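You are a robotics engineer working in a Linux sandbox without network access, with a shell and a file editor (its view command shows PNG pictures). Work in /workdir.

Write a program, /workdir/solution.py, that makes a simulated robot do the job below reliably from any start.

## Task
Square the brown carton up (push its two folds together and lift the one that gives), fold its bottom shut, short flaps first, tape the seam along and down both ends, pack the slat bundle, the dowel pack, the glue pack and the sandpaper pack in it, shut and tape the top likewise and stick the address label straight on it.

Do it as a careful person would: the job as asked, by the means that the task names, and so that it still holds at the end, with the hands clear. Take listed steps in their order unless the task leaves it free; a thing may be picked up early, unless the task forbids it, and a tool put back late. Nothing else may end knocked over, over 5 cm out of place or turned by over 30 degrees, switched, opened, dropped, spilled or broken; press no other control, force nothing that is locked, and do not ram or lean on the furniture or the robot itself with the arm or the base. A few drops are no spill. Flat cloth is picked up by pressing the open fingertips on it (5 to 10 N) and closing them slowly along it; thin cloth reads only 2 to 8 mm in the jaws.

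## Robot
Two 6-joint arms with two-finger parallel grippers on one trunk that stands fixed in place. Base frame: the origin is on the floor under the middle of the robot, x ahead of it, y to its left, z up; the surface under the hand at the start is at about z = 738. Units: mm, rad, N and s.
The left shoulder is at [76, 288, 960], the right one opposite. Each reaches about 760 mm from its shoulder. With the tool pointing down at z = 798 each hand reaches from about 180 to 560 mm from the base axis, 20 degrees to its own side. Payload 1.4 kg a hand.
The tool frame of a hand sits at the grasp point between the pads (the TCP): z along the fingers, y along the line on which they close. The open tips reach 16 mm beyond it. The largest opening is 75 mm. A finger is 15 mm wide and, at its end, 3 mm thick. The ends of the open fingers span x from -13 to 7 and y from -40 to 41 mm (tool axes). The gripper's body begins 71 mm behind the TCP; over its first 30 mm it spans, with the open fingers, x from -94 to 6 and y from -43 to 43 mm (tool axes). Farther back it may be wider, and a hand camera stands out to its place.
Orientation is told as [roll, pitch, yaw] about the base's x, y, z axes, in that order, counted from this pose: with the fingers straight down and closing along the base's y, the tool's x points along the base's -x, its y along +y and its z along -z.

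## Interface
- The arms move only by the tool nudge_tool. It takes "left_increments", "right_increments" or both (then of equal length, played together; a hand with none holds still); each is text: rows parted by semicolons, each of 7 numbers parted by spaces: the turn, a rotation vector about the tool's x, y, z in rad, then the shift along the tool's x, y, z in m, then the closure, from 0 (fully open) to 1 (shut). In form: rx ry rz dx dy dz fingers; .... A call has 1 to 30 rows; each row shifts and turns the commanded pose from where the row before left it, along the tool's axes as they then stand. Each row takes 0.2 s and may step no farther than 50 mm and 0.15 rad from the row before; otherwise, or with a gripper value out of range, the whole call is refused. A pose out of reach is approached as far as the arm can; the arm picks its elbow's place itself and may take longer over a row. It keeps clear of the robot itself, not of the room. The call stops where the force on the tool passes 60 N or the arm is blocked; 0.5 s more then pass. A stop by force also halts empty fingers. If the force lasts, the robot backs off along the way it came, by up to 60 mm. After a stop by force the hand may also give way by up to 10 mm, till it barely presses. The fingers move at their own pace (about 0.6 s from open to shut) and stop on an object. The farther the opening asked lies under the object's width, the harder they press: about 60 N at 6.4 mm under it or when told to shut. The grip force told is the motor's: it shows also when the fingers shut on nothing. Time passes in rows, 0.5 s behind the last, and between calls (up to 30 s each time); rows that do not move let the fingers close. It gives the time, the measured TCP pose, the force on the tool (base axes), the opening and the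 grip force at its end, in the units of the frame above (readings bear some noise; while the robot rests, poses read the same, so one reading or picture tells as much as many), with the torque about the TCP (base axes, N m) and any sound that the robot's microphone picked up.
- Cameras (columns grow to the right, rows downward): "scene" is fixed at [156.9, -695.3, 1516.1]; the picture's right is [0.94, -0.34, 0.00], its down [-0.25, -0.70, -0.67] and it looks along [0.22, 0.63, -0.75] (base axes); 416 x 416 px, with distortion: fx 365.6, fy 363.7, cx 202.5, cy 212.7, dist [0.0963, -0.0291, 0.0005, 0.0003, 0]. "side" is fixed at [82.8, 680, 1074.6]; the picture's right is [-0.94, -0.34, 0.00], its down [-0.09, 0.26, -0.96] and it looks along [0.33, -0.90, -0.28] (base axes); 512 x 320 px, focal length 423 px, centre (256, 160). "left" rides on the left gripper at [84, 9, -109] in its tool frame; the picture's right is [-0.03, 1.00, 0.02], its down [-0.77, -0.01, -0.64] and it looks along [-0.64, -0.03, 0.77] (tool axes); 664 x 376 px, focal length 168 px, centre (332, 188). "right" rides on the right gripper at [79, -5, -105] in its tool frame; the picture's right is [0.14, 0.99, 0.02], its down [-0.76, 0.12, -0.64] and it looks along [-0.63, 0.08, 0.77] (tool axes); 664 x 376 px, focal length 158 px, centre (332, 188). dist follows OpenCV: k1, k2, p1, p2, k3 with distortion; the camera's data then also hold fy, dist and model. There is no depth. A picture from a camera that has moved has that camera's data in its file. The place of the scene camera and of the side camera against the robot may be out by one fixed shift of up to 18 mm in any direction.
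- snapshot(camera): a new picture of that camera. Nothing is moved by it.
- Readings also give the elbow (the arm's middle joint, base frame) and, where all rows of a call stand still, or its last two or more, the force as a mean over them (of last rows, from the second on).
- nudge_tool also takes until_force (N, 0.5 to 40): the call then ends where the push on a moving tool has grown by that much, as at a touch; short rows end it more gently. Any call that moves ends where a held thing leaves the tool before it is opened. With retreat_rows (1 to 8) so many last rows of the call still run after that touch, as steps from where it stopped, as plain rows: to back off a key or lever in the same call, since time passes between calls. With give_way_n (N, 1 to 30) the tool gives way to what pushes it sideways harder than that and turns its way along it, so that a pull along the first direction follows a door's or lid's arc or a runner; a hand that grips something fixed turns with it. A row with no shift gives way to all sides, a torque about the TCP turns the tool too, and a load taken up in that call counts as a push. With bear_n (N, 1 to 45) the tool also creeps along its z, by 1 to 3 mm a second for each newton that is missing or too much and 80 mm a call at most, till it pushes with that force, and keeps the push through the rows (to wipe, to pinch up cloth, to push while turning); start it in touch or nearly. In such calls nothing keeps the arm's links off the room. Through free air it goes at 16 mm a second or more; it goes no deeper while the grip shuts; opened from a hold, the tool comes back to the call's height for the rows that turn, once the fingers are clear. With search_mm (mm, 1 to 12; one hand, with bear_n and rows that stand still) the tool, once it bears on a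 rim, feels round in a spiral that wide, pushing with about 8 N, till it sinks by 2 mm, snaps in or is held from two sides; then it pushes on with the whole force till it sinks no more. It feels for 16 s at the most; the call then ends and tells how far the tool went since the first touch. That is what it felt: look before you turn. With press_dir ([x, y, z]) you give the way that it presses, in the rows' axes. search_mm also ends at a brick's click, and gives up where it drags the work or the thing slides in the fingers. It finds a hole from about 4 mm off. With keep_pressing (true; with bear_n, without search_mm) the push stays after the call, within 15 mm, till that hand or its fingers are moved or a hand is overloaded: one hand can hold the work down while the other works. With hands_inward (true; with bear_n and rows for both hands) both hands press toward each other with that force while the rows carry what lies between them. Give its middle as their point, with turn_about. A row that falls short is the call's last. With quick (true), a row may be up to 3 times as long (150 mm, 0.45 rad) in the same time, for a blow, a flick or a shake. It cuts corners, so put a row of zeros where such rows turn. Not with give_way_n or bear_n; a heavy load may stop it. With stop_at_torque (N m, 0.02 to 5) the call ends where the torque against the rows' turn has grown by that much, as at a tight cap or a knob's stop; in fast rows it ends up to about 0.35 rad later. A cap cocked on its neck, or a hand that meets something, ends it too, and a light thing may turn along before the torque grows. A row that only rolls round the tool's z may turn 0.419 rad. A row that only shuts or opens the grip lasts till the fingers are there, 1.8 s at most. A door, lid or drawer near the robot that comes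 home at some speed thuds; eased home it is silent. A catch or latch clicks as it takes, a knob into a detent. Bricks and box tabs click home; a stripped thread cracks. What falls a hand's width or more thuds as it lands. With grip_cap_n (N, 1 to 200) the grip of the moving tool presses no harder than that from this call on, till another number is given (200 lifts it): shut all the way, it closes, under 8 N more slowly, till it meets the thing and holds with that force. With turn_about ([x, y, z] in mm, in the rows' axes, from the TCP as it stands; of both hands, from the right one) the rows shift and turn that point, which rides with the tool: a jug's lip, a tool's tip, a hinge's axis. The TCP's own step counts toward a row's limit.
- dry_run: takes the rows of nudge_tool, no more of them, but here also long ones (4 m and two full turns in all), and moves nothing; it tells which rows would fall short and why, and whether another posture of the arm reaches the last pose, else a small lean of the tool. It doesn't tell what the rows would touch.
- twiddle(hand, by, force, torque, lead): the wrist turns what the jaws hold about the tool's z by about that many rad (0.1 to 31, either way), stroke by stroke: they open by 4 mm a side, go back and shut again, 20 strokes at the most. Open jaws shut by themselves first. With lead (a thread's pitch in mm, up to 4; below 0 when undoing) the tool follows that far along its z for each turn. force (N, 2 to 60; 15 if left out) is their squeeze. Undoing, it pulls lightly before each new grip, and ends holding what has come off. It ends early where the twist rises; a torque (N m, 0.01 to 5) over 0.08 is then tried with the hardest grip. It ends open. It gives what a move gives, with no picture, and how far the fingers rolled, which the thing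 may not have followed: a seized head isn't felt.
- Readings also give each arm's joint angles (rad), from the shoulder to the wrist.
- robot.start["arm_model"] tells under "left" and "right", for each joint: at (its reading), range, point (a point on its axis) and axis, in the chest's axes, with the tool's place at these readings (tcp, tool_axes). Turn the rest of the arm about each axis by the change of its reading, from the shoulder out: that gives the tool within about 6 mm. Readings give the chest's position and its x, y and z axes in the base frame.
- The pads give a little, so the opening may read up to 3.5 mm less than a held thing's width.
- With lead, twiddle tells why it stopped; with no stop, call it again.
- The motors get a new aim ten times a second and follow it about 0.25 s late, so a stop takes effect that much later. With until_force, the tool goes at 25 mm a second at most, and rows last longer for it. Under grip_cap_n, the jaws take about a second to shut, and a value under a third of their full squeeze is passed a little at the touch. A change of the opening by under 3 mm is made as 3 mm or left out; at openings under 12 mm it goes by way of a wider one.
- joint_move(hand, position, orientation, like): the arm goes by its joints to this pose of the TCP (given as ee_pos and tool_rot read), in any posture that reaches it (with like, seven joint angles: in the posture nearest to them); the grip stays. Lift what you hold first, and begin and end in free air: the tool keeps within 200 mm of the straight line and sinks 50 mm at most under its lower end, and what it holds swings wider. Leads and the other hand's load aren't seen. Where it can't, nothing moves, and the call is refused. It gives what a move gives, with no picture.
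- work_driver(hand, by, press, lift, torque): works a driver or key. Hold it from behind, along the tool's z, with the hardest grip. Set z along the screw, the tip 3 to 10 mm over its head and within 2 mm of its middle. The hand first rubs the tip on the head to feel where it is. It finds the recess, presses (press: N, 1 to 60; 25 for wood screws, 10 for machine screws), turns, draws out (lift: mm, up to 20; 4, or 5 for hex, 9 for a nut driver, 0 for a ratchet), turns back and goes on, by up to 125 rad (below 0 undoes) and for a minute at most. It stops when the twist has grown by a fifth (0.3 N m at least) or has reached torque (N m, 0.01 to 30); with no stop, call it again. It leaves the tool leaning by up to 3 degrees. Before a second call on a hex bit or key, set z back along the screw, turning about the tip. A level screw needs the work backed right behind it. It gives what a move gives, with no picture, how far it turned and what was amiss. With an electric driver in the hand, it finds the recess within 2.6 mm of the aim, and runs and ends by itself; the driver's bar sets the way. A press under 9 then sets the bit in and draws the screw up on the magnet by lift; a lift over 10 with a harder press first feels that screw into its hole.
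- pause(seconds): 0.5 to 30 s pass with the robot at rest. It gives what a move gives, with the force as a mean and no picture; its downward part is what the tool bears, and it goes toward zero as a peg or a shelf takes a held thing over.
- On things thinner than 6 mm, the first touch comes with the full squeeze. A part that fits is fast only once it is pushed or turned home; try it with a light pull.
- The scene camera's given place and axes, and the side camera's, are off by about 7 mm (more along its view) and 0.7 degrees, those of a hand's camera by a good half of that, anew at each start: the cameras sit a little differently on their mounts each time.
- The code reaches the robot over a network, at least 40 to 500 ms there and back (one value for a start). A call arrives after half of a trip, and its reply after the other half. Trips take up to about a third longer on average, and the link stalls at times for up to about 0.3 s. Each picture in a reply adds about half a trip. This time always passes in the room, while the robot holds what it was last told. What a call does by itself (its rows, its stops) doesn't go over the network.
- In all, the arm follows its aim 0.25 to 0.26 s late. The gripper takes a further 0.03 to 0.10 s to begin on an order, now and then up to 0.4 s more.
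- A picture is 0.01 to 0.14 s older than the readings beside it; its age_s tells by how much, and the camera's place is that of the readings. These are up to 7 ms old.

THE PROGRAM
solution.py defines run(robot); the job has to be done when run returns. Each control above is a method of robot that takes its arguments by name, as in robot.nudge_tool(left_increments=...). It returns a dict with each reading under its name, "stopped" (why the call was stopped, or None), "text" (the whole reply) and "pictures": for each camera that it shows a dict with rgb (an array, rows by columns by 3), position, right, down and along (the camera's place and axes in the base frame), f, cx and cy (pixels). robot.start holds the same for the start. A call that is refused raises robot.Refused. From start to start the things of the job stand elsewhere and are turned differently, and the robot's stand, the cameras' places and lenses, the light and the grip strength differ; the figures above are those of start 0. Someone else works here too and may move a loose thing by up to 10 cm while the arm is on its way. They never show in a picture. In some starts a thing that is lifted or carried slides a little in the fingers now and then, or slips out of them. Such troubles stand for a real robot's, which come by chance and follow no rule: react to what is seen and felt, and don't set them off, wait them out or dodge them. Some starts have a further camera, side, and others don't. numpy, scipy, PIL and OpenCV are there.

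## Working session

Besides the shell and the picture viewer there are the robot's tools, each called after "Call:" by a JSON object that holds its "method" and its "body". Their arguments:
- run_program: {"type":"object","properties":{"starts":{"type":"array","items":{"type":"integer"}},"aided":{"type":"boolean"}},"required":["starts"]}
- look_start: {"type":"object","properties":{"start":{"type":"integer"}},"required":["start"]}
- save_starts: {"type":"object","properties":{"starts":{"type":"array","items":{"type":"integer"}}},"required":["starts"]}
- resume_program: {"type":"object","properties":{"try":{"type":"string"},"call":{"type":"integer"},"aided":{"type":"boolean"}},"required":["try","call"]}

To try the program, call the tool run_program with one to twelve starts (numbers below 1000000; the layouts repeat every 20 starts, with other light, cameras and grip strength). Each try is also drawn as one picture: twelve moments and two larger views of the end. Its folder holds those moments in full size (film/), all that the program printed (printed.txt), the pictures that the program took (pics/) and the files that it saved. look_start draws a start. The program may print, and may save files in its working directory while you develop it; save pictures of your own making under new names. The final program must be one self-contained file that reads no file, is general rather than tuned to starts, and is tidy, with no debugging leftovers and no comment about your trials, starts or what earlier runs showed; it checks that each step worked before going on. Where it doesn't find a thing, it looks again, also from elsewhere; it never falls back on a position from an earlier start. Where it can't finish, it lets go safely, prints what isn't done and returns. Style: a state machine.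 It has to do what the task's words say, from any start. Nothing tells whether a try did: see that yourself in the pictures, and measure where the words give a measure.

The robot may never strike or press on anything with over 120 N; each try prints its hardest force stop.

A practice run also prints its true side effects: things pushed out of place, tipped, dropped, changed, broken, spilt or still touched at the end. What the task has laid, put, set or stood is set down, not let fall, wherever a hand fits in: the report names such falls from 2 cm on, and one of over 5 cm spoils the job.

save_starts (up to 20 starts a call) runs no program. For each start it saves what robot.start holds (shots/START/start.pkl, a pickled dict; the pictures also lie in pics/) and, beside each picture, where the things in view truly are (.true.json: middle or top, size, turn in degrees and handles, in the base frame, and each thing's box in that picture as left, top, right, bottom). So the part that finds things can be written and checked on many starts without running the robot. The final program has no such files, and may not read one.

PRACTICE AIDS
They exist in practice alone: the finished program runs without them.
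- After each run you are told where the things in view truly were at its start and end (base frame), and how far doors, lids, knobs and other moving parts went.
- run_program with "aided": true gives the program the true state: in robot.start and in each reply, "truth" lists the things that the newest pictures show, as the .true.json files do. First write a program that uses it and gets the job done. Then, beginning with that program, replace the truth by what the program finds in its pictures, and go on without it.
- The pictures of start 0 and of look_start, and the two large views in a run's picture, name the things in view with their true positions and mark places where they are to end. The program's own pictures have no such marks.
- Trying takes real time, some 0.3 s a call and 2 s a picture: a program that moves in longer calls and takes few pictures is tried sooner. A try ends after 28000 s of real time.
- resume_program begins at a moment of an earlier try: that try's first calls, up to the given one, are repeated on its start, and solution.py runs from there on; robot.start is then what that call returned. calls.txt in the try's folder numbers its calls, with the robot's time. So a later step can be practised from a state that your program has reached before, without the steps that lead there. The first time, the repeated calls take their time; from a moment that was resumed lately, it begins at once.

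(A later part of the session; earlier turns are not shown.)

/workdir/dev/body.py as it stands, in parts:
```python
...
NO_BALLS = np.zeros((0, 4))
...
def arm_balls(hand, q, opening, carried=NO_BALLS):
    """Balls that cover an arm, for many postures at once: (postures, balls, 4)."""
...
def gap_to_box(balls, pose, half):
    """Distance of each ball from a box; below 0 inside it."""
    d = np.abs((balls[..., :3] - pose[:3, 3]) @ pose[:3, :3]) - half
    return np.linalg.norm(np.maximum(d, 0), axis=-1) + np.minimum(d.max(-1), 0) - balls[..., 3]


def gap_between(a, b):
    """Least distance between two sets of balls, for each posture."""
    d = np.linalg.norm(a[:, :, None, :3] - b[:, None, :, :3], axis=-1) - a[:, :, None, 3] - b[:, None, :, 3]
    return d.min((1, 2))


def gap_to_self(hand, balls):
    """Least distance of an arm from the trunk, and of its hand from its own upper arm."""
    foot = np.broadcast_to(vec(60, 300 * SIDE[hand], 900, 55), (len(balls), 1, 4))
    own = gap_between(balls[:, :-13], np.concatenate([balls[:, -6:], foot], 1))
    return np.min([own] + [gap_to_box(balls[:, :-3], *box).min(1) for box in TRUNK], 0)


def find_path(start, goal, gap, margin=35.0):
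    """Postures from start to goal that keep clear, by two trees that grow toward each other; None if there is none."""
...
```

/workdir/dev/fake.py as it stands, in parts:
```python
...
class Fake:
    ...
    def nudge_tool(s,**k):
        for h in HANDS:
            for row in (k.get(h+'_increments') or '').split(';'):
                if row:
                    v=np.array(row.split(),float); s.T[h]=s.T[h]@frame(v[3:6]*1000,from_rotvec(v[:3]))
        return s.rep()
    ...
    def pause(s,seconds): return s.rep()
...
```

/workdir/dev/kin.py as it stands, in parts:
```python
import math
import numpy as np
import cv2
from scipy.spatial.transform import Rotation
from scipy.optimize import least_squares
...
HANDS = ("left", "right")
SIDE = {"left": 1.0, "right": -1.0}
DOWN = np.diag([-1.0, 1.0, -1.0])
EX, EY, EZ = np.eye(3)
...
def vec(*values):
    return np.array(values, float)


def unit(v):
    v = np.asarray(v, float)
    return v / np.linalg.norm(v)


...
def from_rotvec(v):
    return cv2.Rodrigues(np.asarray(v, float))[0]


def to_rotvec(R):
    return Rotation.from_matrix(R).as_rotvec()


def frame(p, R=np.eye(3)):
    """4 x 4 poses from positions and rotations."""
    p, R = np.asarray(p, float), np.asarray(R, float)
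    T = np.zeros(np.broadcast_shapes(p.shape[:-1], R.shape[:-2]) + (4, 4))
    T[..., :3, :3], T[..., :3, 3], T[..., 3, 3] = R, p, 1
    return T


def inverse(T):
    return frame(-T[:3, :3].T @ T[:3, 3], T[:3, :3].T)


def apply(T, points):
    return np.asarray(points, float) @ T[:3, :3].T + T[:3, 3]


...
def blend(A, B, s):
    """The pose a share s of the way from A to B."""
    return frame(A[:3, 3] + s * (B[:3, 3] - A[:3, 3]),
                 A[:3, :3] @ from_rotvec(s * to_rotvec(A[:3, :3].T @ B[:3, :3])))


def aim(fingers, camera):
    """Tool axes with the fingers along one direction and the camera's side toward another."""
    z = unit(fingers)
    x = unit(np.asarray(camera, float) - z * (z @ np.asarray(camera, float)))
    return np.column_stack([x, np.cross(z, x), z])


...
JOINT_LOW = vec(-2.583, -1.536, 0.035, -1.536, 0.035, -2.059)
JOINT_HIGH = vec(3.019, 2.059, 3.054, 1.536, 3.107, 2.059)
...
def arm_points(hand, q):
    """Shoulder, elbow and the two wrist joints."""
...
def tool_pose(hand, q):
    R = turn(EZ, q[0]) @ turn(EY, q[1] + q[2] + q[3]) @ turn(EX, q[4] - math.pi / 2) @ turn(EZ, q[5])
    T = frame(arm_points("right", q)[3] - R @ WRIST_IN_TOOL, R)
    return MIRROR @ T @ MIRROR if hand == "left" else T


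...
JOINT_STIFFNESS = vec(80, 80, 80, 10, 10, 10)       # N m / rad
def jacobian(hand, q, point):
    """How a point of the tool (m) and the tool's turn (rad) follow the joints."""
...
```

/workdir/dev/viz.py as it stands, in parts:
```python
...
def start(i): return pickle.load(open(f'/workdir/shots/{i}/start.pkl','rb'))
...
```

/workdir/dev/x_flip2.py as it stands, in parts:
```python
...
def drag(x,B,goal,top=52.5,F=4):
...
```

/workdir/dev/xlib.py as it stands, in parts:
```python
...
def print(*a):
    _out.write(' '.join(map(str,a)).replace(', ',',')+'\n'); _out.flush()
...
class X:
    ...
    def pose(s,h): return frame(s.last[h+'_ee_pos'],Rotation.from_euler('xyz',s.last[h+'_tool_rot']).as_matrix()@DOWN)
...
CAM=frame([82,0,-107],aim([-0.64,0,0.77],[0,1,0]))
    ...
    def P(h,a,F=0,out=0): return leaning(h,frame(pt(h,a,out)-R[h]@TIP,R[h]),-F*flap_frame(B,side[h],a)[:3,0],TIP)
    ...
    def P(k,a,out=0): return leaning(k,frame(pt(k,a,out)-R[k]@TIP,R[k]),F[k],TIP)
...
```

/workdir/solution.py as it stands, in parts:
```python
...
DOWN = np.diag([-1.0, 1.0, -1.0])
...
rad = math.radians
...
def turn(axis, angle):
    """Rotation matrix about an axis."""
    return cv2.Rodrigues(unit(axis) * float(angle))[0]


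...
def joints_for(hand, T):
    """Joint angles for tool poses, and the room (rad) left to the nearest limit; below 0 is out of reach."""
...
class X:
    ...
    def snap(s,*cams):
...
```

```bash
cd /workdir/dev
cat > sight.py <<'E'


# ---------------------------------------------------------------- the arms' and cameras' errors
JOINT_FLEX = np.radians([0, 0.05, 0.04, 0.4, 0.95, 0.7])      # per N m of the arm's own weight
ERROR_SPREAD = np.r_[np.radians([2, 0.7, 0.7, 2.5, 2, 2.5]), [3] * 3, [0.006] * 3]


def sag(q):
    """How far the links bend under their weight, unseen by the motors."""
    def energy(q):
        heights = np.r_[arm_points("right", q)[:, 2], apply(tool_pose("right", q), (-35, 0, -110))[2]]
        return 9.81e-3 * heights @ (0.6, 1.05, 0.675, 0.585, 0.75)
    return JOINT_FLEX * (energy(q) - np.array([energy(q + 1e-4 * e) for e in np.eye(6)])) / 1e-4


class View:
    """A picture from a hand's camera."""

    def __init__(self, hand, picture, joints, openings):
        self.hand, self.rgb, self.f = hand, picture["rgb"], picture["f"]
        self.centre = vec(picture["cx"], picture["cy"]) - 0.5
        axes = Rotation.from_matrix(np.column_stack([picture[k] for k in ("right", "down", "along")])).as_matrix()
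        self.mount = inverse(tool_pose(hand, joints[hand])) @ frame(picture["position"], axes)
        self.joints, self.openings = {h: q + sag(q) for h, q in joints.items()}, openings

    def pose_with(self, errors):
        e = errors[self.hand]
        return tool_pose(self.hand, self.joints[self.hand] + e[:6]) @ self.mount @ frame(e[6:9], from_rotvec(e[9:]))

    def place(self, errors, carried={}):
        """Sets the camera's true pose and marks the pixels that the robot doesn't hide."""
        self.pose = self.pose_with(errors)
        balls = np.vstack([arm_balls(h, self.joints[h] + errors[h][:6], self.openings[h], carried.get(h, NO_BALLS))[0]
                           for h in HANDS])
        rows, columns = self.rgb.shape[:2]
        rays = self.rays(np.stack(np.meshgrid(np.arange(1.5, columns, 4), np.arange(1.5, rows, 4)), -1))
        rays /= np.linalg.norm(rays, axis=-1, keepdims=True)
        toward = apply(inverse(self.pose), balls[:, :3])
        distance = np.linalg.norm(toward, axis=1)
        radius = balls[:, 3] + 3 + 0.03 * distance
        apart = distance > radius + 25
        hidden = (rays @ toward[apart].T > np.sqrt(distance[apart] ** 2 - radius[apart] ** 2)).any(-1)
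        self.free = cv2.resize(np.uint8(~hidden), (columns, rows), interpolation=cv2.INTER_NEAREST)
        return self

    def rays(self, pixels):
        return np.concatenate([(pixels - self.centre) / self.f, np.ones(pixels.shape[:-1] + (1,))], -1)

    def project(self, points):
        p = (points - self.pose[:3, 3]) @ self.pose[:3, :3]
        return np.float32(p[..., :2] / np.maximum(p[..., 2:], 1.0) * self.f + self.centre)

    def sample(self, image, points):
        """An image's values at a grid of points, and which of them are seen."""
        pixels = self.project(points)
        return (cv2.remap(image, pixels, None, cv2.INTER_LINEAR, borderMode=cv2.BORDER_REPLICATE),
                cv2.remap(self.free, pixels, None, cv2.INTER_NEAREST) > 0)


PLAN_STEP, PLAN_CORNER = 1.5, vec(100, -700)


def plan_points(pixels, height):
    """Places of pixels (column, row) of the plan, the table as seen from above."""
    xy = PLAN_CORNER + PLAN_STEP * pixels[..., ::-1]
    return np.concatenate([xy, np.full(xy.shape[:-1] + (1,), float(height))], -1)


def plan_of(view, height):
    """The view's brightness laid out on a level plane, and where that is sharp enough."""
    points = plan_points(np.stack(np.meshgrid(np.arange(934), np.arange(534)), -1), height)
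    grey, seen = view.sample(np.log(view.rgb.mean(2, dtype=np.float32) + 8), points)
    return grey, seen & (np.linalg.norm(points - view.pose[:3, 3], axis=-1) < 2.6 * (view.pose[2, 3] - height))


def match_marks(views, height):
    """Pairs of plan pixels that show the same mark. It may stand above the plane, so its parallax isn't counted."""
    sift, found = cv2.SIFT_create(900, contrastThreshold=0.008, edgeThreshold=15), {}
    for i, view in enumerate(views):
        grey, seen = plan_of(view, height)
        image = np.uint8(np.clip(128 + 110 * (grey - cv2.blur(grey, (61, 61))), 0, 255))
        marks = sift.detect(image, cv2.erode(np.uint8(seen), np.ones((9, 9))))
        marks, looks = sift.compute(image, [cv2.KeyPoint(*p, size, 0, 0, octave) for p, size, octave in
                                            sorted({(k.pt, k.size, k.octave) for k in marks})])
        if len(marks) > 20:
            found[i] = np.float32([k.pt for k in marks]), np.sqrt(looks / (looks.sum(1, keepdims=True) + 1))
    for i, j in itertools.combinations(found, 2):
        unlike = np.sqrt(np.maximum(2 - 2 * found[i][1] @ found[j][1].T, 0)) + (cdist(found[i][0], found[j][0]) > 80)
        best, (first, second) = unlike.argmin(1), np.partition(unlike, 1, axis=1)[:, :2].T
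        sure = (first < 0.78 * second) & (first < 0.5) & (unlike.argmin(0)[best] == np.arange(len(best)))
        a, b = found[i][0][sure], found[j][0][best[sure]]
        warp, fits = cv2.findHomography(a, b, cv2.RANSAC, 4.0) if len(a) >= 15 else (None, None)
        if warp is not None and fits.sum() >= 12:
            near = np.linalg.norm(cv2.perspectiveTransform(a[None], warp)[0] - b, axis=1) < 16
            yield i, j, a[near], b[near], None


def match_grain(views, height):
    """Pairs of plan pixels that show the same patch of the table's grain, weighted by how well it fixes each way."""
    plans = []
    for view in views:
        grey, seen = plan_of(view, height)
        grain = cv2.GaussianBlur(grey, (0, 0), 1.0) - cv2.GaussianBlur(grey, (0, 0), 4.0)
        plain = cv2.erode(np.uint8(seen & (np.abs(grain) < 0.075)), np.ones((33, 33)))
        plans.append((np.uint8(np.clip(128 + 1500 * grain, 0, 255)), plain[::22, ::22] > 0))
    for i, j in itertools.combinations(range(len(views)), 2):
        a = np.float32(22 * np.argwhere(plans[i][1] & plans[j][1])[:, ::-1]).copy()
        if len(a) < 5:
            continue
        b = cv2.calcOpticalFlowPyrLK(plans[i][0], plans[j][0], a, None, winSize=(29, 29), maxLevel=1)[0]
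        A, B = (np.float32([cv2.getRectSubPix(plans[k][0], (29, 29), p.tolist()) for p in points]) - 128
                for k, points in ((i, a), (j, np.clip(b, 0, (933, 533)))))
        alike = (A * B).sum((1, 2)) / np.sqrt((A * A).sum((1, 2)) * (B * B).sum((1, 2)) + 1)
        sure = (alike > 0.7) & (np.linalg.norm(b - a, axis=1) < 10)
        slopes = [np.stack(np.gradient(P[sure], axis=(1, 2)), -1) for P in (A, B)]
        shared = np.einsum("nrca,nrcb->nab", *slopes)
        strength, ways = np.linalg.eigh(shared + shared.transpose(0, 2, 1))
        weight = np.sqrt(np.clip(strength / (np.abs(strength[:, 1:]) + 1), 0, 1))
        yield i, j, a[sure], b[sure], weight[:, :, None] * ways.transpose(0, 2, 1)


def fit_errors(views, matches, errors, height, tolerances):
    """The errors and the table's height under which matched pixels meet; also the share of them that do."""
    pairs = np.array([(i, j) for i, j, a, _, _ in matches for _ in a])
    rays = [np.vstack([views[m[k]].rays(views[m[k]].project(plan_points(m[2 + k], height))) for m in matches]) for k in (0, 1)]
    weights = None if matches[0][4] is None else np.vstack([m[4] for m in matches])
    unpack = lambda x: dict(zip(HANDS, x[:24].reshape(2, 12) * ERROR_SPREAD))

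    def misses(x):
        poses = np.array([view.pose_with(unpack(x)) for view in views])[pairs.T]
        ways = np.einsum("knab,knb->kna", poses[..., :3, :3], rays)
        slants, drops = ways[..., :2] / ways[..., 2:], height + 10 * x[24] - poses[..., 2, 3:]
        hits = poses[..., :2, 3] + drops * slants
        miss, parallax = hits[0] - hits[1], slants[1] - slants[0]
        spread = np.linalg.norm(parallax, axis=1) + 1e-6
        blur = np.sqrt((drops[..., 0] ** 2 * (1 + (slants ** 2).sum(-1)) ** 1.5).mean(0)) / 300
        if weights is None:
            return (miss[:, 0] * parallax[:, 1] - miss[:, 1] * parallax[:, 0]) / spread / blur
        return (np.einsum("nab,nb->na", weights, miss) / blur[:, None]).ravel()

    x = np.r_[np.ravel([errors[h] / ERROR_SPREAD for h in HANDS]), 0.0]
    for tolerance in tolerances:
        miss = misses(x)
        trust = 1 / (1 + (miss / tolerance) ** 2) / (4 * tolerance)
        J = np.column_stack([(misses(x + 1e-3 * e) - miss) * trust / 1e-3 for e in np.eye(25)])
        J[:, 24] *= weights is not None
        x -= np.linalg.solve(J.T @ J + np.eye(25), J.T @ (miss * trust) + x)
    return unpack(x), height + 10 * x[24], np.mean(np.abs(misses(x)) < 1.0)


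def calibrate(views, height):
    """Finds the joints' and cameras' errors and the table's height from overlapping views of the table."""
    errors, share = {h: np.zeros(12) for h in HANDS}, 0.0
    for match, tolerances in ((match_marks, (20, 20, 8, 8, 3, 3, 1.5, 1.5, 1, 1)), (match_grain, (6, 3, 2, 1, 1, 1)),
                              (match_grain, (2, 1, 0.5, 0.5, 0.5))):
        matches = [m for m in match([view.place(errors) for view in views], height) if len(m[2])]
        if matches:
            errors, height, share = fit_errors(views, matches, errors, height, tolerances)
            DEBUG(len(matches), sum(len(m[2]) for m in matches), round(height, 1), round(share, 2))
    for view in views:
        view.place(errors)
    return errors, height, share
E
sed -i 's/^import math$/import itertools\nimport math/; s/^from scipy.spatial.transform/from scipy.spatial.distance import cdist\n&/' kin.py
cat > cal5.py <<'E'
import pickle,sys,time
DEBUG=lambda *a:print(*a,end=' | ')
exec(''.join(open('/workdir/dev/%s.py'%n).read() for n in('kin','body','sight')))
np.set_printoptions(precision=2,suppress=True,linewidth=200)
def load(run):
    L=pickle.load(open('/workdir/runs/%s/log.pkl'%run,'rb')); tr={t['name']:t for l in L for t in l['truth'] or []}
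    return [View(l['cam'],l['pic'],{k:np.delete(l['read'][k+'_joint angles'],2) for k in HANDS},{k:l['read'][k+'_gripper_width'] for k in HANDS}) for l in L if l['cam'] in HANDS],tr
if __name__=='__main__':
  for run in sys.argv[1:]:
    V,tr=load(run); V=[v for v in V if sag(v.joints[v.hand])[1]>0]; print(run,len(V),'table',tr['slat bundle']['foot_top_z'][0]); o=[]
    for part in (0,1):
        W=[v for h in HANDS for v in [v for v in V if v.hand==h][part::2]]; t=time.time(); e,z,s=calibrate(W,742); print('%.0fs'%(time.time()-t)); o.append(e)
        for h in HANDS: print('  ',np.degrees(e[h][:6]),e[h][6:9],np.degrees(e[h][9:]))
    pickle.dump(o,open('/workdir/dev/e_%s.pkl'%run,'wb'))
    print('   tip diff',[np.sqrt(np.mean([(tool_pose(h,v.joints[h]+o[0][h][:6])-tool_pose(h,v.joints[h]+o[1][h][:6]))[:3,3]**2 for v in V],0)) for h in HANDS])
E
export OMP_NUM_THREADS=1; python3 cal5.py 047_start12 > /tmp/a & python3 cal5.py 047_start5 047_start6; wait; cat /tmp/a
```

```text
047_start5 37 table 741.0
109 4256 742.0 0.65 | 158 2989 738.2 0.79 | 157 3127 737.5 0.83 | 8s
   [ 2.28  0.12 -0.35 -2.3  -0.34  0.68] [ 1.1  -1.23 -2.49] [0.06 0.26 0.16]
   [-3.11 -0.09  0.91  2.72 -1.8   0.24] [ 5.72  2.78 -1.63] [-0.51  0.17 -0.04]
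115 4631 742.0 0.64 | 148 2769 742.5 0.76 | 149 2896 742.4 0.77 | 7s
   [ 2.28 -0.69 -0.6  -1.22 -0.37  1.03] [ 0.66 -0.38 -2.01] [0.12 0.23 0.14]
   [-2.69  0.42  0.02  3.2  -1.77  0.17] [ 4.35  2.17 -2.98] [-0.63  0.22  0.05]
   tip diff [array([2.35, 0.94, 3.9 ]), array([1.39, 2.09, 2.2 ])]
047_start6 37 table 730.0
100 4419 742.0 0.65 | 165 3564 738.3 0.89 | 168 4028 738.5 0.86 | 8s
   [-1.35  0.08  0.31  1.29  0.16  1.23] [ 1.15 -2.78  7.46] [0.22 0.18 0.07]
   [ 0.93 -0.19 -0.18 -0.53  0.91  0.76] [2.35 1.09 3.77] [0.13 0.13 0.03]
91 3798 742.0 0.59 | 152 4510 742.6 0.83 | 152 4549 742.6 0.83 | 8s
   [-1.29  0.63 -1.11  2.83  0.12  1.4 ] [ 0.77 -2.59  6.39] [0.09 0.17 0.08]
   [ 1.27  0.05 -0.85  0.02  1.    0.92] [1.69 0.94 5.08] [0.1  0.24 0.15]
   tip diff [array([1.97, 1.11, 3.56]), array([0.78, 1.49, 1.96])]
047_start12 37 table 731.0
51 1764 742.0 0.63 | 170 3377 742.9 0.81 | 170 3249 743.5 0.79 | 8s
   [-1.39 -0.5   0.46  3.14  0.52  4.54] [0.4  0.49 4.87] [-0.18  0.   -0.14]
   [ 0.41 -0.41 -0.38  1.92 -1.48 -1.16] [-0.03  1.68  0.17] [0.09 0.26 0.2 ]
71 2869 742.0 0.63 | 152 3536 743.5 0.84 | 150 3493 743.9 0.84 | 7s
   [-1.07 -0.52  0.21  3.3   0.61  4.38] [ 0.64 -1.38  5.29] [-0.31  0.1  -0.07]
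   [ 0.5   0.15 -0.97  2.19 -1.45 -1.08] [1.84 0.2  0.55] [-0.02  0.15  0.04]
   tip diff [array([0.46, 1.21, 1.14]), array([1.2 , 0.94, 0.83])]
```

```bash
cd /workdir/dev; cat > t9.py <<'E'
from cal5 import *
import warnings; warnings.simplefilter('ignore')
ims=[]
for run in ('047_start5','047_start12','047_start6'):
    V,tr=load(run); e=pickle.load(open('/workdir/dev/e_%s.pkl'%run,'rb'))[0]; V=[v.place(e) for v in V if sag(v.joints[v.hand])[1]>0]; zt=tr['slat bundle']['foot_top_z'][0]; row=[]
    P=plan_points(np.stack(np.meshgrid(np.arange(0,934,4/3),np.arange(0,534,4/3)),-1),zt+25); S=[];W=[]
    for v in V:
        im,ok=v.sample(v.rgb,P); d=np.linalg.norm(P-v.pose[:3,3],axis=-1); S.append(im); W.append(ok*((v.pose[2,3]-zt)/d)**6)
    S=np.float32(S); W=np.float32(W)[...,None]+1e-12; m=(S*W).sum(0)/W.sum(0)
    l=np.log(m+8); c=np.stack([128+250*(l[...,0]-l[...,1]),128+0*l[...,0],128+200*(l[...,1]-l[...,2])],-1); c[...,1]=c[...,2]; c[...,2]=255-c[...,2]
    ims.append(np.hstack([m[::-1,::-1],np.clip(c,0,255)[::-1,::-1]]))
cv2.imwrite('/workdir/pics/z.png',np.vstack(ims)[...,::-1])
E
python3 t9.py
```

```text
[ WARN:0@3.299] global loadsave.cpp:1063 imwrite_ Unsupported depth image for selected encoder is fallbacked to CV_8U.
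```

View /workdir/pics/z.png

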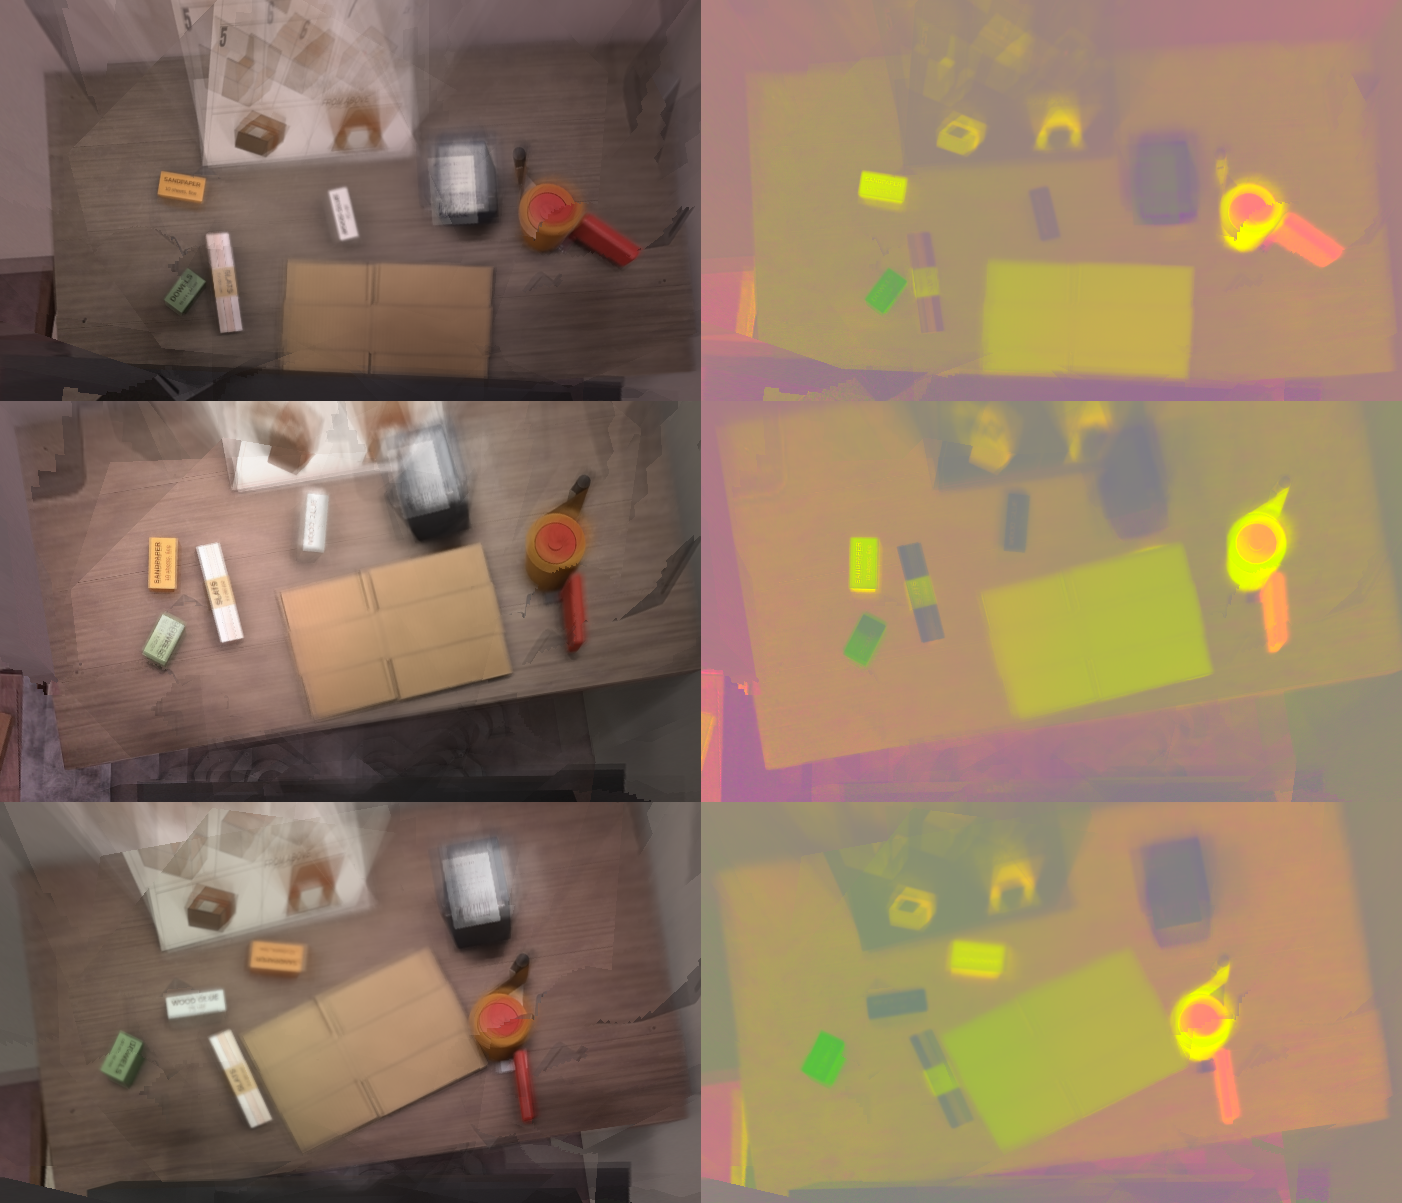

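```bash
cd /workdir/dev; python3 - <<'E'
import pickle,numpy as np
L=pickle.load(open('lay.pkl','rb'))
for i in range(20):
    t=L[i]; t=t if isinstance(t,dict) else {k['name']:k for k in t}
    f=lambda n:next((tuple(int(v) for v in k['centre'][:2])+(int(k['yaw']),) for m,k in t.items() if n in m),None)
    print(i,'C',f('brown carton'),'L',f('leaflet'),'F',f('feeder'),'G',f('gun'))
E
cat > design.py <<'E'
from cal5 import *
rng=np.random.default_rng(0); h='right'; CAM=frame([82,0,-107],aim([-0.64,0,0.77],[0,1,0]))
q=rng.uniform(JOINT_LOW+.15,JOINT_HIGH-.15,(150000,6)); q[:,0]=rng.uniform(-1.1,.9,len(q)); q[:,1]=rng.uniform(-.6,1.2,len(q)); q=q.round(1); A=arm_balls(h,q,0); B=A[:,:-6]
ok=((B[...,2]-B[...,3]).min(1)>880)&((np.hypot(B[...,0],.5*B[...,1])+B[...,3]).max(1)<530)&((-B[...,1]-B[...,3]).min(1)>45)&((-B[...,1]+B[...,3]).max(1)<560)&(gap_to_self(h,A)>35)
q=[k for k in q[ok] if (tool_pose(h,k)@CAM)[2,:3]@unit([0,-.45,1])<-.72][:1500]; print(len(q))
G=np.stack(np.meshgrid(np.arange(170,760,40),np.arange(-620,621,40),[740.]),-1).reshape(-1,3); sk=lambda p:np.cross(np.eye(3),p)
def twist(A,B): return np.r_[B[:3,3]-A[:3,3],to_rotvec(B[:3,:3]@A[:3,:3].T)]
H=[];COV=[]
for k in q:
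    C=tool_pose(h,k)@CAM; v=View(h,dict(rgb=np.zeros((376,664,3),np.uint8),f=170,cx=332,cy=188,position=C[:3,3],right=C[:3,0],down=C[:3,1],along=C[:3,2]),{g:k for g in HANDS},{g:0 for g in HANDS}); E={g:np.zeros(12) for g in HANDS}; v.place(E)
    seen=v.sample(v.free,G[None])[1][0]; d=G-C[:3,3]; s=(885-740)/-d[:,2]; seen&=(G[:,0]-s*d[:,0])>150; n=np.linalg.norm(d,axis=1); w=seen*np.minimum(1,(330/n)**2*(-d[:,2]/n)**2); COV.append(w)
    p0=v.project(G).astype(float); J=[]
    for e in np.eye(12): v.pose=v.pose_with({h:e*ERROR_SPREAD*.1}); J.append((v.project(G)-p0)/.1)
    v.pose=v.pose_with(E)
    for e in (EX*30,EY*30,EZ*30,np.cross(EZ,G)*.01): J.append((v.project(G+e*.1)-p0)/.1)
    J=(np.stack(J,-1)*np.sqrt(w*(G[:,0]>250))[:,None,None]).reshape(-1,16); H.append(J.T@J/max(w.sum(),40)*12)
H=np.array(H); COV=np.array(COV); mir=cdist(G*(1,-1,1),G).argmin(1); COV=np.maximum(COV,COV[:,mir])
WQ=[[.6,.9,1.5,1.,1.5,.5],[.2,.5,2.5,-1,.8,1.7],[.7,.3,2,0,1.2,-.5],[0,1,1.6,.6,1.6,-1.5]]; Wt=np.vstack([np.c_[jacobian(h,np.array(k),(0,0,0))[:3]*1000*ERROR_SPREAD[:6],np.zeros((3,6)),-30*np.eye(3),-np.cross(EZ,tool_pose(h,np.array(k))[:3,3])*.01] for k in WQ])
def cost(I):
    c=np.sort(COV[I],0)[-2:].mean(0); e=np.sqrt(np.trace(Wt@np.linalg.inv(H[I].sum(0)+np.eye(16))@Wt.T)/len(Wt)); return e+.25*np.mean(1/(c+.03)),e,c.min()
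for N in (8,10):
    I=list(rng.choice(len(q),N))
    for it in range(3*N): I[it%N]=min(range(len(q)),key=lambda j:cost(I[:it%N]+[j]+I[it%N+1:])[0])
    Q=[q[i] for i in I]; best=min((list(rng.permutation(N)) for _ in range(40000)),key=lambda p:np.abs(np.diff([[0,.3,1.5,1.3,1.57,0]]+[Q[i] for i in p],axis=0)).max(1).sum())
    print(cost(I),[Q[i].tolist() for i in best])
E
python3 design.py
```

```text
0 C (326, -129, -94) L None F (535, -490, -94) G (303, -563, -38)
1 C (365, 106, -54) L None F None G None
2 C (310, -5, -101) L None F None G (244, -445, 3)
3 C (406, 112, -59) L None F None G (421, -314, -31)
4 C (367, -70, -79) L None F None G None
5 C (253, 16, -90) L None F (538, -213, -84) G (478, -415, 58)
6 C (379, 44, -64) L None F None G (412, -320, 8)
7 C (343, -137, -115) L None F None G None
8 C (393, -45, -98) L None F None G (358, -492, -2)
9 C (412, -93, -84) L None F None G (315, -515, 58)
10 C (406, -7, -103) L None F None G (394, -423, 23)
11 C (355, -125, -74) L None F None G None
12 C (439, -19, -77) L None F None G None
13 C (299, 36, -75) L None F None G None
14 C (249, -142, -121) L (605, -393, -121) F (277, -559, -121) G (36, -530, -53)
15 C (359, -124, -95) L None F None G (297, -519, 33)
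16 C (458, 64, -84) L None F None G (417, -335, -16)
17 C (328, -128, -101) L None F (492, -512, -101) G None
18 C (313, -82, -69) L None F None G None
1500
(np.float64(0.8100591626193031), np.float64(0.3816837012253043), np.float64(0.15075861668369045)) [[0.1, 0.5, 1.9, 1.3, 0.9, 1.1], [-0.5, 0.2, 2.2, 0.3, 1.1, 1.9], [0.1, 0.2, 2.3, -0.2, 1.3, 1.9], [0.5, 0.5, 1.4, 1.4, 2.1, 1.1], [-0.7, -0.1, 1.7, 1.3, 1.8, -0.4], [0.3, 0.6, 1.7, 1.1, 2.5, -1.6], [-0.0, 0.2, 2.3, 1.0, 2.4, -1.8], [0.7, 0.1, 2.2, 1.4, 1.6, -1.8]]
(np.float64(0.7366245780572829), np.float64(0.33955829028723783), np.float64(0.11790590377560033)) [[0.5, 0.5, 1.4, 1.4, 2.1, 1.1], [0.1, 0.2, 2.3, -0.2, 1.3, 1.9], [0.1, 0.2, 2.3, -0.2, 1.3, 1.9], [-0.5, 0.4, 1.7, 1.2, 0.7, 1.8], [0.1, 0.5, 1.9, 1.3, 0.9, 1.1], [-0.3, -0.0, 1.5, 1.2, 1.7, -0.2], [0.3, 0.6, 1.7, 1.1, 2.5, -1.6], [0.0, 0.6, 1.7, 1.4, 2.3, -1.4], [0.7, 0.1, 2.2, 1.4, 1.6, -1.8], [-0.1, 0.1, 2.4, 1.3, 2.1, -1.5]]Traceback (most recent call last):
  File "<stdin>", line 6, in <module>
  File "<stdin>", line 5, in <lambda>
  File "<stdin>", line 5, in <genexpr>
KeyError: 'centre'
```

```bash
cd /workdir/dev; cat > t7.py <<'E'
from cal5 import *
L=pickle.load(open('lay.pkl','rb'))
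for i in range(20):
    t=L[i]; t=t if isinstance(t,dict) else {k['name']:k for k in t}; o=''
    for n,k in t.items():
        if not('pack' in n or 'slat' in n) or 'centre' not in k: continue
        O=frame(k['centre'],turn(EZ,rad(k['yaw']))); s=k['size']; zt=k['foot_top_z'][0]
        if abs(k['tilt'])>1 or s[2]>s[1]: o+=' TILT%s'%k
        r=[]
        for rolls in ([0],[-12,0,12]):
          G=np.array([frame([u,0,0],turn(EX,rad(b))@turn(EY,rad(a))@turn(EZ,c)@DOWN) for u in(-.3*s[0],0,.3*s[0]) for a in range(-70,71,10) for b in rolls for c in(0,math.pi)]); best=[]
          for h in HANDS:
            q,m=joints_for(h,O@G); B=arm_balls(h,q,60); g=np.minimum(gap_to_self(h,B),(B[...,2]-B[...,3])[:,14:].min(1)-zt); best.append(np.minimum(m*100,g).max())
          r.append(max(best))
        if r[0]<15: o+=' %s(%d,%d,%d) %d/%d'%(n[:4],*k['centre'][:2],k['yaw'],*r)
    f=t.get('label feeder'); print(i,'F',f and (f['centre'][:2],f['yaw']),o)
E
python3 t7.py; sed -n '/^def main/,$p' ../runs/014_start5/solution.py | cut -c1-220 | head -24;  sed -n '/^def main/,$p' ../runs/018_start5/solution.py | cut -c1-220 | head -24
```

```text
0 F ([535.0, -490.0], -94.0) 
1 F None 
2 F None 
3 F None 
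4 F None  glue(655,96,-94) -56/-35
5 F ([538.0, -213.0], -84.0) 
6 F None  sand(604,135,83) -25/38
7 F None 
8 F None  sand(647,-147,96) -65/-23
9 F None 
10 F None  dowe(700,215,-110) -135/-73
11 F None 
12 F None 
13 F None 
14 F ([277.0, -559.0], -121.0) 
15 F None 
16 F None  slat(666,217,110) -3/35
17 F ([492.0, -512.0], -101.0) 
18 F None 
19 F None  dowe(636,142,73) -33/-18
def main(x):
    def CF():
        c=x.truth['brown carton']; return frame([*c['centre'][:2],741],turn(EZ,rad(c['yaw']+90)))
    x.snap('side'); C=CF()
    for h,e,r in (('left',[5.7,23.7,-18.6],[6.1,-0.9,2.5]),('right',[12.3,-29.9,-21.1],[-7.8,-4.9,1.5])):
        T=x.pose(h); x.cmd[h]=frame(T[:3,3]-e,from_rotvec(-np.radians(r))@T[:3,:3])
    P=lambda p,a=0: C@frame(p,turn(EX,rad(a))@DOWN)@frame([3,0,-16])
    tip=(-3,0,16)
    L=x.pose('left')
    def to(a,F):
        t=rad(a); R=P([0,-120-172*math.cos(t)-3*math.sin(t),4+172*math.sin(t)-3*math.cos(t)],50); d=unit(apply(L,tip)-apply(R,tip))
        x.go(leaning('left',L,-F*d*[1,1,0]-2*EZ,tip),leaning('right',R,F*d,tip),step=8); x.snap('scene')
    to(20,7); to(35,5); to(60,3); to(90,3); to(110,3); to(130,3)
    x.snap('side','left','right')
    for a in (120,110,100,90,80,70): to(a,0)
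    x.go(P([0,160,60],-50),P([0,-290,150],50)); x.snap('scene','side')
    x.r.pause(seconds=15); x.snap('scene')
def main(x):
    def CF():
        c=x.truth['brown carton']; return frame([*c['centre'][:2],741],turn(EZ,rad(c['yaw']+90)))
    x.snap('side','scene')
    P=lambda p,a=0: C@frame(p,turn(EX,rad(a))@DOWN)@frame([3,0,-16])
    def R(a):
        t=rad(a); return P([0,-120-150*math.cos(t)-5*math.sin(t),4+150*math.sin(t)-5*math.cos(t)],min(50,180-a))
    for top,hold in ((115,30),(150,0),(160,0),(168,0)):
        C=CF()
        x.go(P([0,140,30],-50),R(65),quiet=True)
        x.go(P([0,127,0],-50),R(70),quiet=True)
        x.go(right=[R(a) for a in range(70,116,5)],quiet=True)
        if not hold:
            x.go(left=P([0,220,45],-50),quiet=True); x.go(left=P([0,330,120],-20),quiet=True); x.snap('scene')
            x.go(right=[R(a) for a in np.linspace(115,top,10)])
        else: x.r.pause(seconds=hold)
        x.snap('scene')
        x.go(right=[R(a) for a in np.linspace(top,65,20)],quiet=True); x.snap('side','scene')
        if x.truth['left wall']['now']>88: break
```

```bash
cd /workdir/dev; cat > arms.py <<'E'


# ---------------------------------------------------------------- moving the arms
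TIP = vec(-3, 0, 16)                    # the end of the shut fingers, in tool axes
CAMERA = frame((82, 0, -107), aim((-0.64, 0, 0.77), EY))
WIDEST = 75.0


class Trouble(Exception):
    """A step didn't work."""


class Arms:
    """Both arms. Poses are true ones: the errors of the motors' readings are taken out here."""

    def __init__(self, robot):
        self.robot, self.reading, self.heard = robot, robot.start, []
        self.errors = {h: np.zeros(12) for h in HANDS}
        self.opening = {h: WIDEST for h in HANDS}
        self.carried = {h: NO_BALLS for h in HANDS}
        self.weight = {h: (0.0, TIP) for h in HANDS}
        self.command = {h: self.read_pose(h) for h in HANDS}
        self.aimed = {h: self.pose(h) for h in HANDS}

    def read_pose(self, hand):
        return frame(self.reading[hand + "_ee_pos"], Rotation.from_euler("xyz", self.reading[hand + "_tool_rot"]).as_matrix() @ DOWN)

    def read_joints(self, hand):
        return np.delete(self.reading[hand + "_joint angles"], 2)

    def joints(self, hand):
        q = self.read_joints(hand)
        strain = np.clip(q - joints_for(hand, self.command[hand])[0], -0.5, 0.5)
        return q + sag(q) + self.errors[hand][:6] + JOINT_FLEX * JOINT_STIFFNESS * strain

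    def pose(self, hand):
        return tool_pose(hand, self.joints(hand))

    def tip(self, hand):
        return apply(self.pose(hand), TIP)

    def width(self, hand):
        return self.reading[hand + "_gripper_width"]

    def force(self, hand):
        return np.array(self.reading[hand + "_force"])

    def balls(self, hand):
        return arm_balls(hand, self.joints(hand), self.width(hand), self.carried[hand])

    def motor_pose(self, hand, T):
        """What the motors are told so that the loaded arm comes to a true pose."""
        q = joints_for(hand, T)[0]
        weight, centre = self.weight[hand]
        if weight:
            q = q + jacobian(hand, q, centre)[2] * weight * (1 / JOINT_STIFFNESS + JOINT_FLEX)
        return tool_pose(hand, np.clip(q - sag(q) - self.errors[hand][:6], JOINT_LOW + (0, 0, 0.3, 0.02, 0, 0.02), JOINT_HIGH - 0.02))

    def move(self, paths, step=30.0, rows=1):
        """Moves the hands together through their poses, by at most step mm in a row."""
        paths = {h: np.reshape(path, (-1, 4, 4)) for h, path in paths.items()}
        tracks = {h: [self.command[h]] for h in paths}
        for i in range(max(map(len, paths.values()))):
            legs = {h: (tracks[h][-1], self.motor_pose(h, path[min(i, len(path) - 1)])) for h, path in paths.items()}
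            changes = [inverse(A) @ B for A, B in legs.values()]
            n = math.ceil(max([rows] + [np.linalg.norm(D[:3, 3]) / step for D in changes]
                              + [np.linalg.norm(to_rotvec(D[:3, :3])) / 0.13 for D in changes]))
            for h, (A, B) in legs.items():
                tracks[h] += [blend(A, B, (k + 1) / n) for k in range(n)]
        self.aimed.update({h: path[-1] for h, path in paths.items()})
        for first in range(0, len(tracks[h]) - 1, 30):
            self.play({h: track[first:first + 31] for h, track in tracks.items()})

    def play(self, tracks):
        rows = {}
        for h, track in tracks.items():
            changes = [inverse(A) @ B for A, B in zip(track, track[1:])]
            rows[h + "_increments"] = ";".join(" ".join(f"{v:.7f}" for v in (
                *to_rotvec(D[:3, :3]), *D[:3, 3] / 1000, 1 - self.opening[h] / WIDEST)) for D in changes)
        self.reading = self.robot.nudge_tool(**rows)
        self.command.update({h: track[-1] for h, track in tracks.items()})
        self.heard += re.findall(r"\w+", " ".join(re.findall(r"heard:(.*)", self.reading["text"])))
        if self.reading["stopped"] or "out of reach" in self.reading["text"]:
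            for h in tracks:
                self.command[h] = self.read_pose(h)
                self.aimed[h] = self.pose(h)
            raise Trouble(f"the move ended early: {self.reading['stopped'] or 'out of reach'}")

    def grip(self, hand, opening):
        if opening != self.opening[hand]:
            self.opening[hand] = opening
            self.play({hand: [self.command[hand]] * 3})

    def wait(self, seconds):
        self.reading = self.robot.pause(seconds=seconds)

    def route(self, hand, goal, boxes, alone=False):
        """Poses that lead to a goal, clear of the boxes and of the other arm."""
        other = self.balls(OTHER[hand])

        def gap(q):
            balls = arm_balls(hand, q, self.width(hand), self.carried[hand])
            return np.min([gap_to_self(hand, balls), gap_between(balls, other) + (1000 if alone else -10)]
                          + [gap_to_box(balls, *box).min(1) for box in boxes], 0)

        path = find_path(joints_for(hand, self.aimed[hand])[0], joints_for(hand, goal)[0], gap)
        if path is None:
            raise Trouble(f"the {hand} arm finds no free way")
        way = np.r_[0, np.cumsum(np.abs(np.diff(path, axis=0) * (1.4, 1.4, 1.2, 1, 1, 1)).max(1) + 1e-9)]
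        shares = np.linspace(0, way[-1], int(way[-1] / 0.085) + 2)[1:]
        return [tool_pose(hand, q) for q in np.column_stack([np.interp(shares, way, angles) for angles in np.transpose(path)])]

    def travel(self, hand, goal, boxes):
        self.move({hand: self.route(hand, goal, boxes)}, step=45)
        if np.linalg.norm(self.tip(hand) - apply(goal, TIP)) > 30:
            raise Trouble(f"the {hand} arm met something on its way")

    def look(self, hand):
        picture = self.robot.snapshot(camera=hand)["pictures"][hand]
        view = View(hand, picture, {h: self.joints(h) - self.errors[h][:6] for h in HANDS}, {h: self.width(h) for h in HANDS})
        return view.place(self.errors, self.carried)
E
python3 - <<'E'
s=open('kin.py').read()
s=s.replace('import math\n','import math\nimport re\n').replace('SIDE = {','OTHER = {"left": "right", "right": "left"}\nSIDE = {'); open('kin.py','w').write(s)
s=open('sight.py').read()
s=s.replace("{h: q + sag(q) for h, q in joints.items()}, openings","joints, openings").replace("def __init__(self, hand, picture, joints, openings):","def __init__(self, hand, picture, tool, joints, openings):").replace("inverse(tool_pose(hand, joints[hand])) @ frame(","inverse(tool) @ frame("); open('sight.py','w').write(s)
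s=open('arms.py').read()
s=s.replace("""        view = View(hand, picture, {h: self.joints(h) - self.errors[h][:6] for h in HANDS}, {h: self.width(h) for h in HANDS})""","""        view = View(hand, picture, self.read_pose(hand), {h: self.joints(h) - self.errors[h][:6] for h in HANDS},
                    {h: self.width(h) for h in HANDS})"""); open('arms.py','w').write(s)
E
cat > x1.py <<'E'
import pickle
SURVEY=[[-0.3,0.0,1.5,1.2,1.7,-0.2],[0.1, 0.5, 1.9, 1.3, 0.9, 1.1], [-0.5, 0.2, 2.2, 0.3, 1.1, 1.9], [0.1, 0.2, 2.3, -0.2, 1.3, 1.9], [0.5, 0.5, 1.4, 1.4, 2.1, 1.1], [-0.7, -0.1, 1.7, 1.3, 1.8, -0.4], [0.3, 0.6, 1.7, 1.1, 2.5, -1.6], [-0.0, 0.2, 2.3, 1.0, 2.4, -1.8], [0.7, 0.1, 2.2, 1.4, 1.6, -1.8]]
def run(robot):
    a=Arms(robot); V=[]; tr={t['name']:t for t in robot.start['truth']}; snap=robot.snapshot
    class R:
        def __getattr__(s,n): return getattr(robot,n)
        def snapshot(s,**k): r=snap(**k); tr.update({t['name']:t for t in r['truth']}); return r
    a.robot=R()
    for i,q in enumerate(SURVEY):
        bx={h:[(frame((0,0,0)),vec(2000,2000,825)),(frame((1550,0,0)),vec(1000,2000,1020))] for h in HANDS}
        if i==0:
            for h in sorted(HANDS,key=lambda h:-a.tip(h)[1]*SIDE[h]): a.travel(h,tool_pose(h,q),bx[h])
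        else: a.move({h:a.route(h,tool_pose(h,q),bx[h]+[(frame((0,-1000*SIDE[h],0)),vec(2000,1000,3000))],True) for h in HANDS},step=45)
        V+=[a.look(h) for h in HANDS]
        for h in HANDS: a.grip(h,0.)
    pickle.dump(([{k:w for k,w in v.__dict__.items() if k!='free'} for v in V],tr),open('survey.pkl','wb'))
E
cat kin.py body.py sight.py arms.py x1.py > ../solution.py; sed -i "s/os.system('grep -n \"!!\" out.txt; echo fake done')/os.system('grep -sn \"!!\" out.txt; echo fake done')/; s/s.T\[h\]=s.T\[h\]@frame(v\[3:6\]\*1000,from_rotvec(v\[:3\]))/&; s.start[h+'_gripper_width']=75*(1-v[6])/" fake.py; rm -f /tmp/fake/out.txt; for i in $(seq 0 19); do python3 fake.py $i 2>&1 | tail -1; done | sort | uniq -c
```

```text
     20 fake done
```

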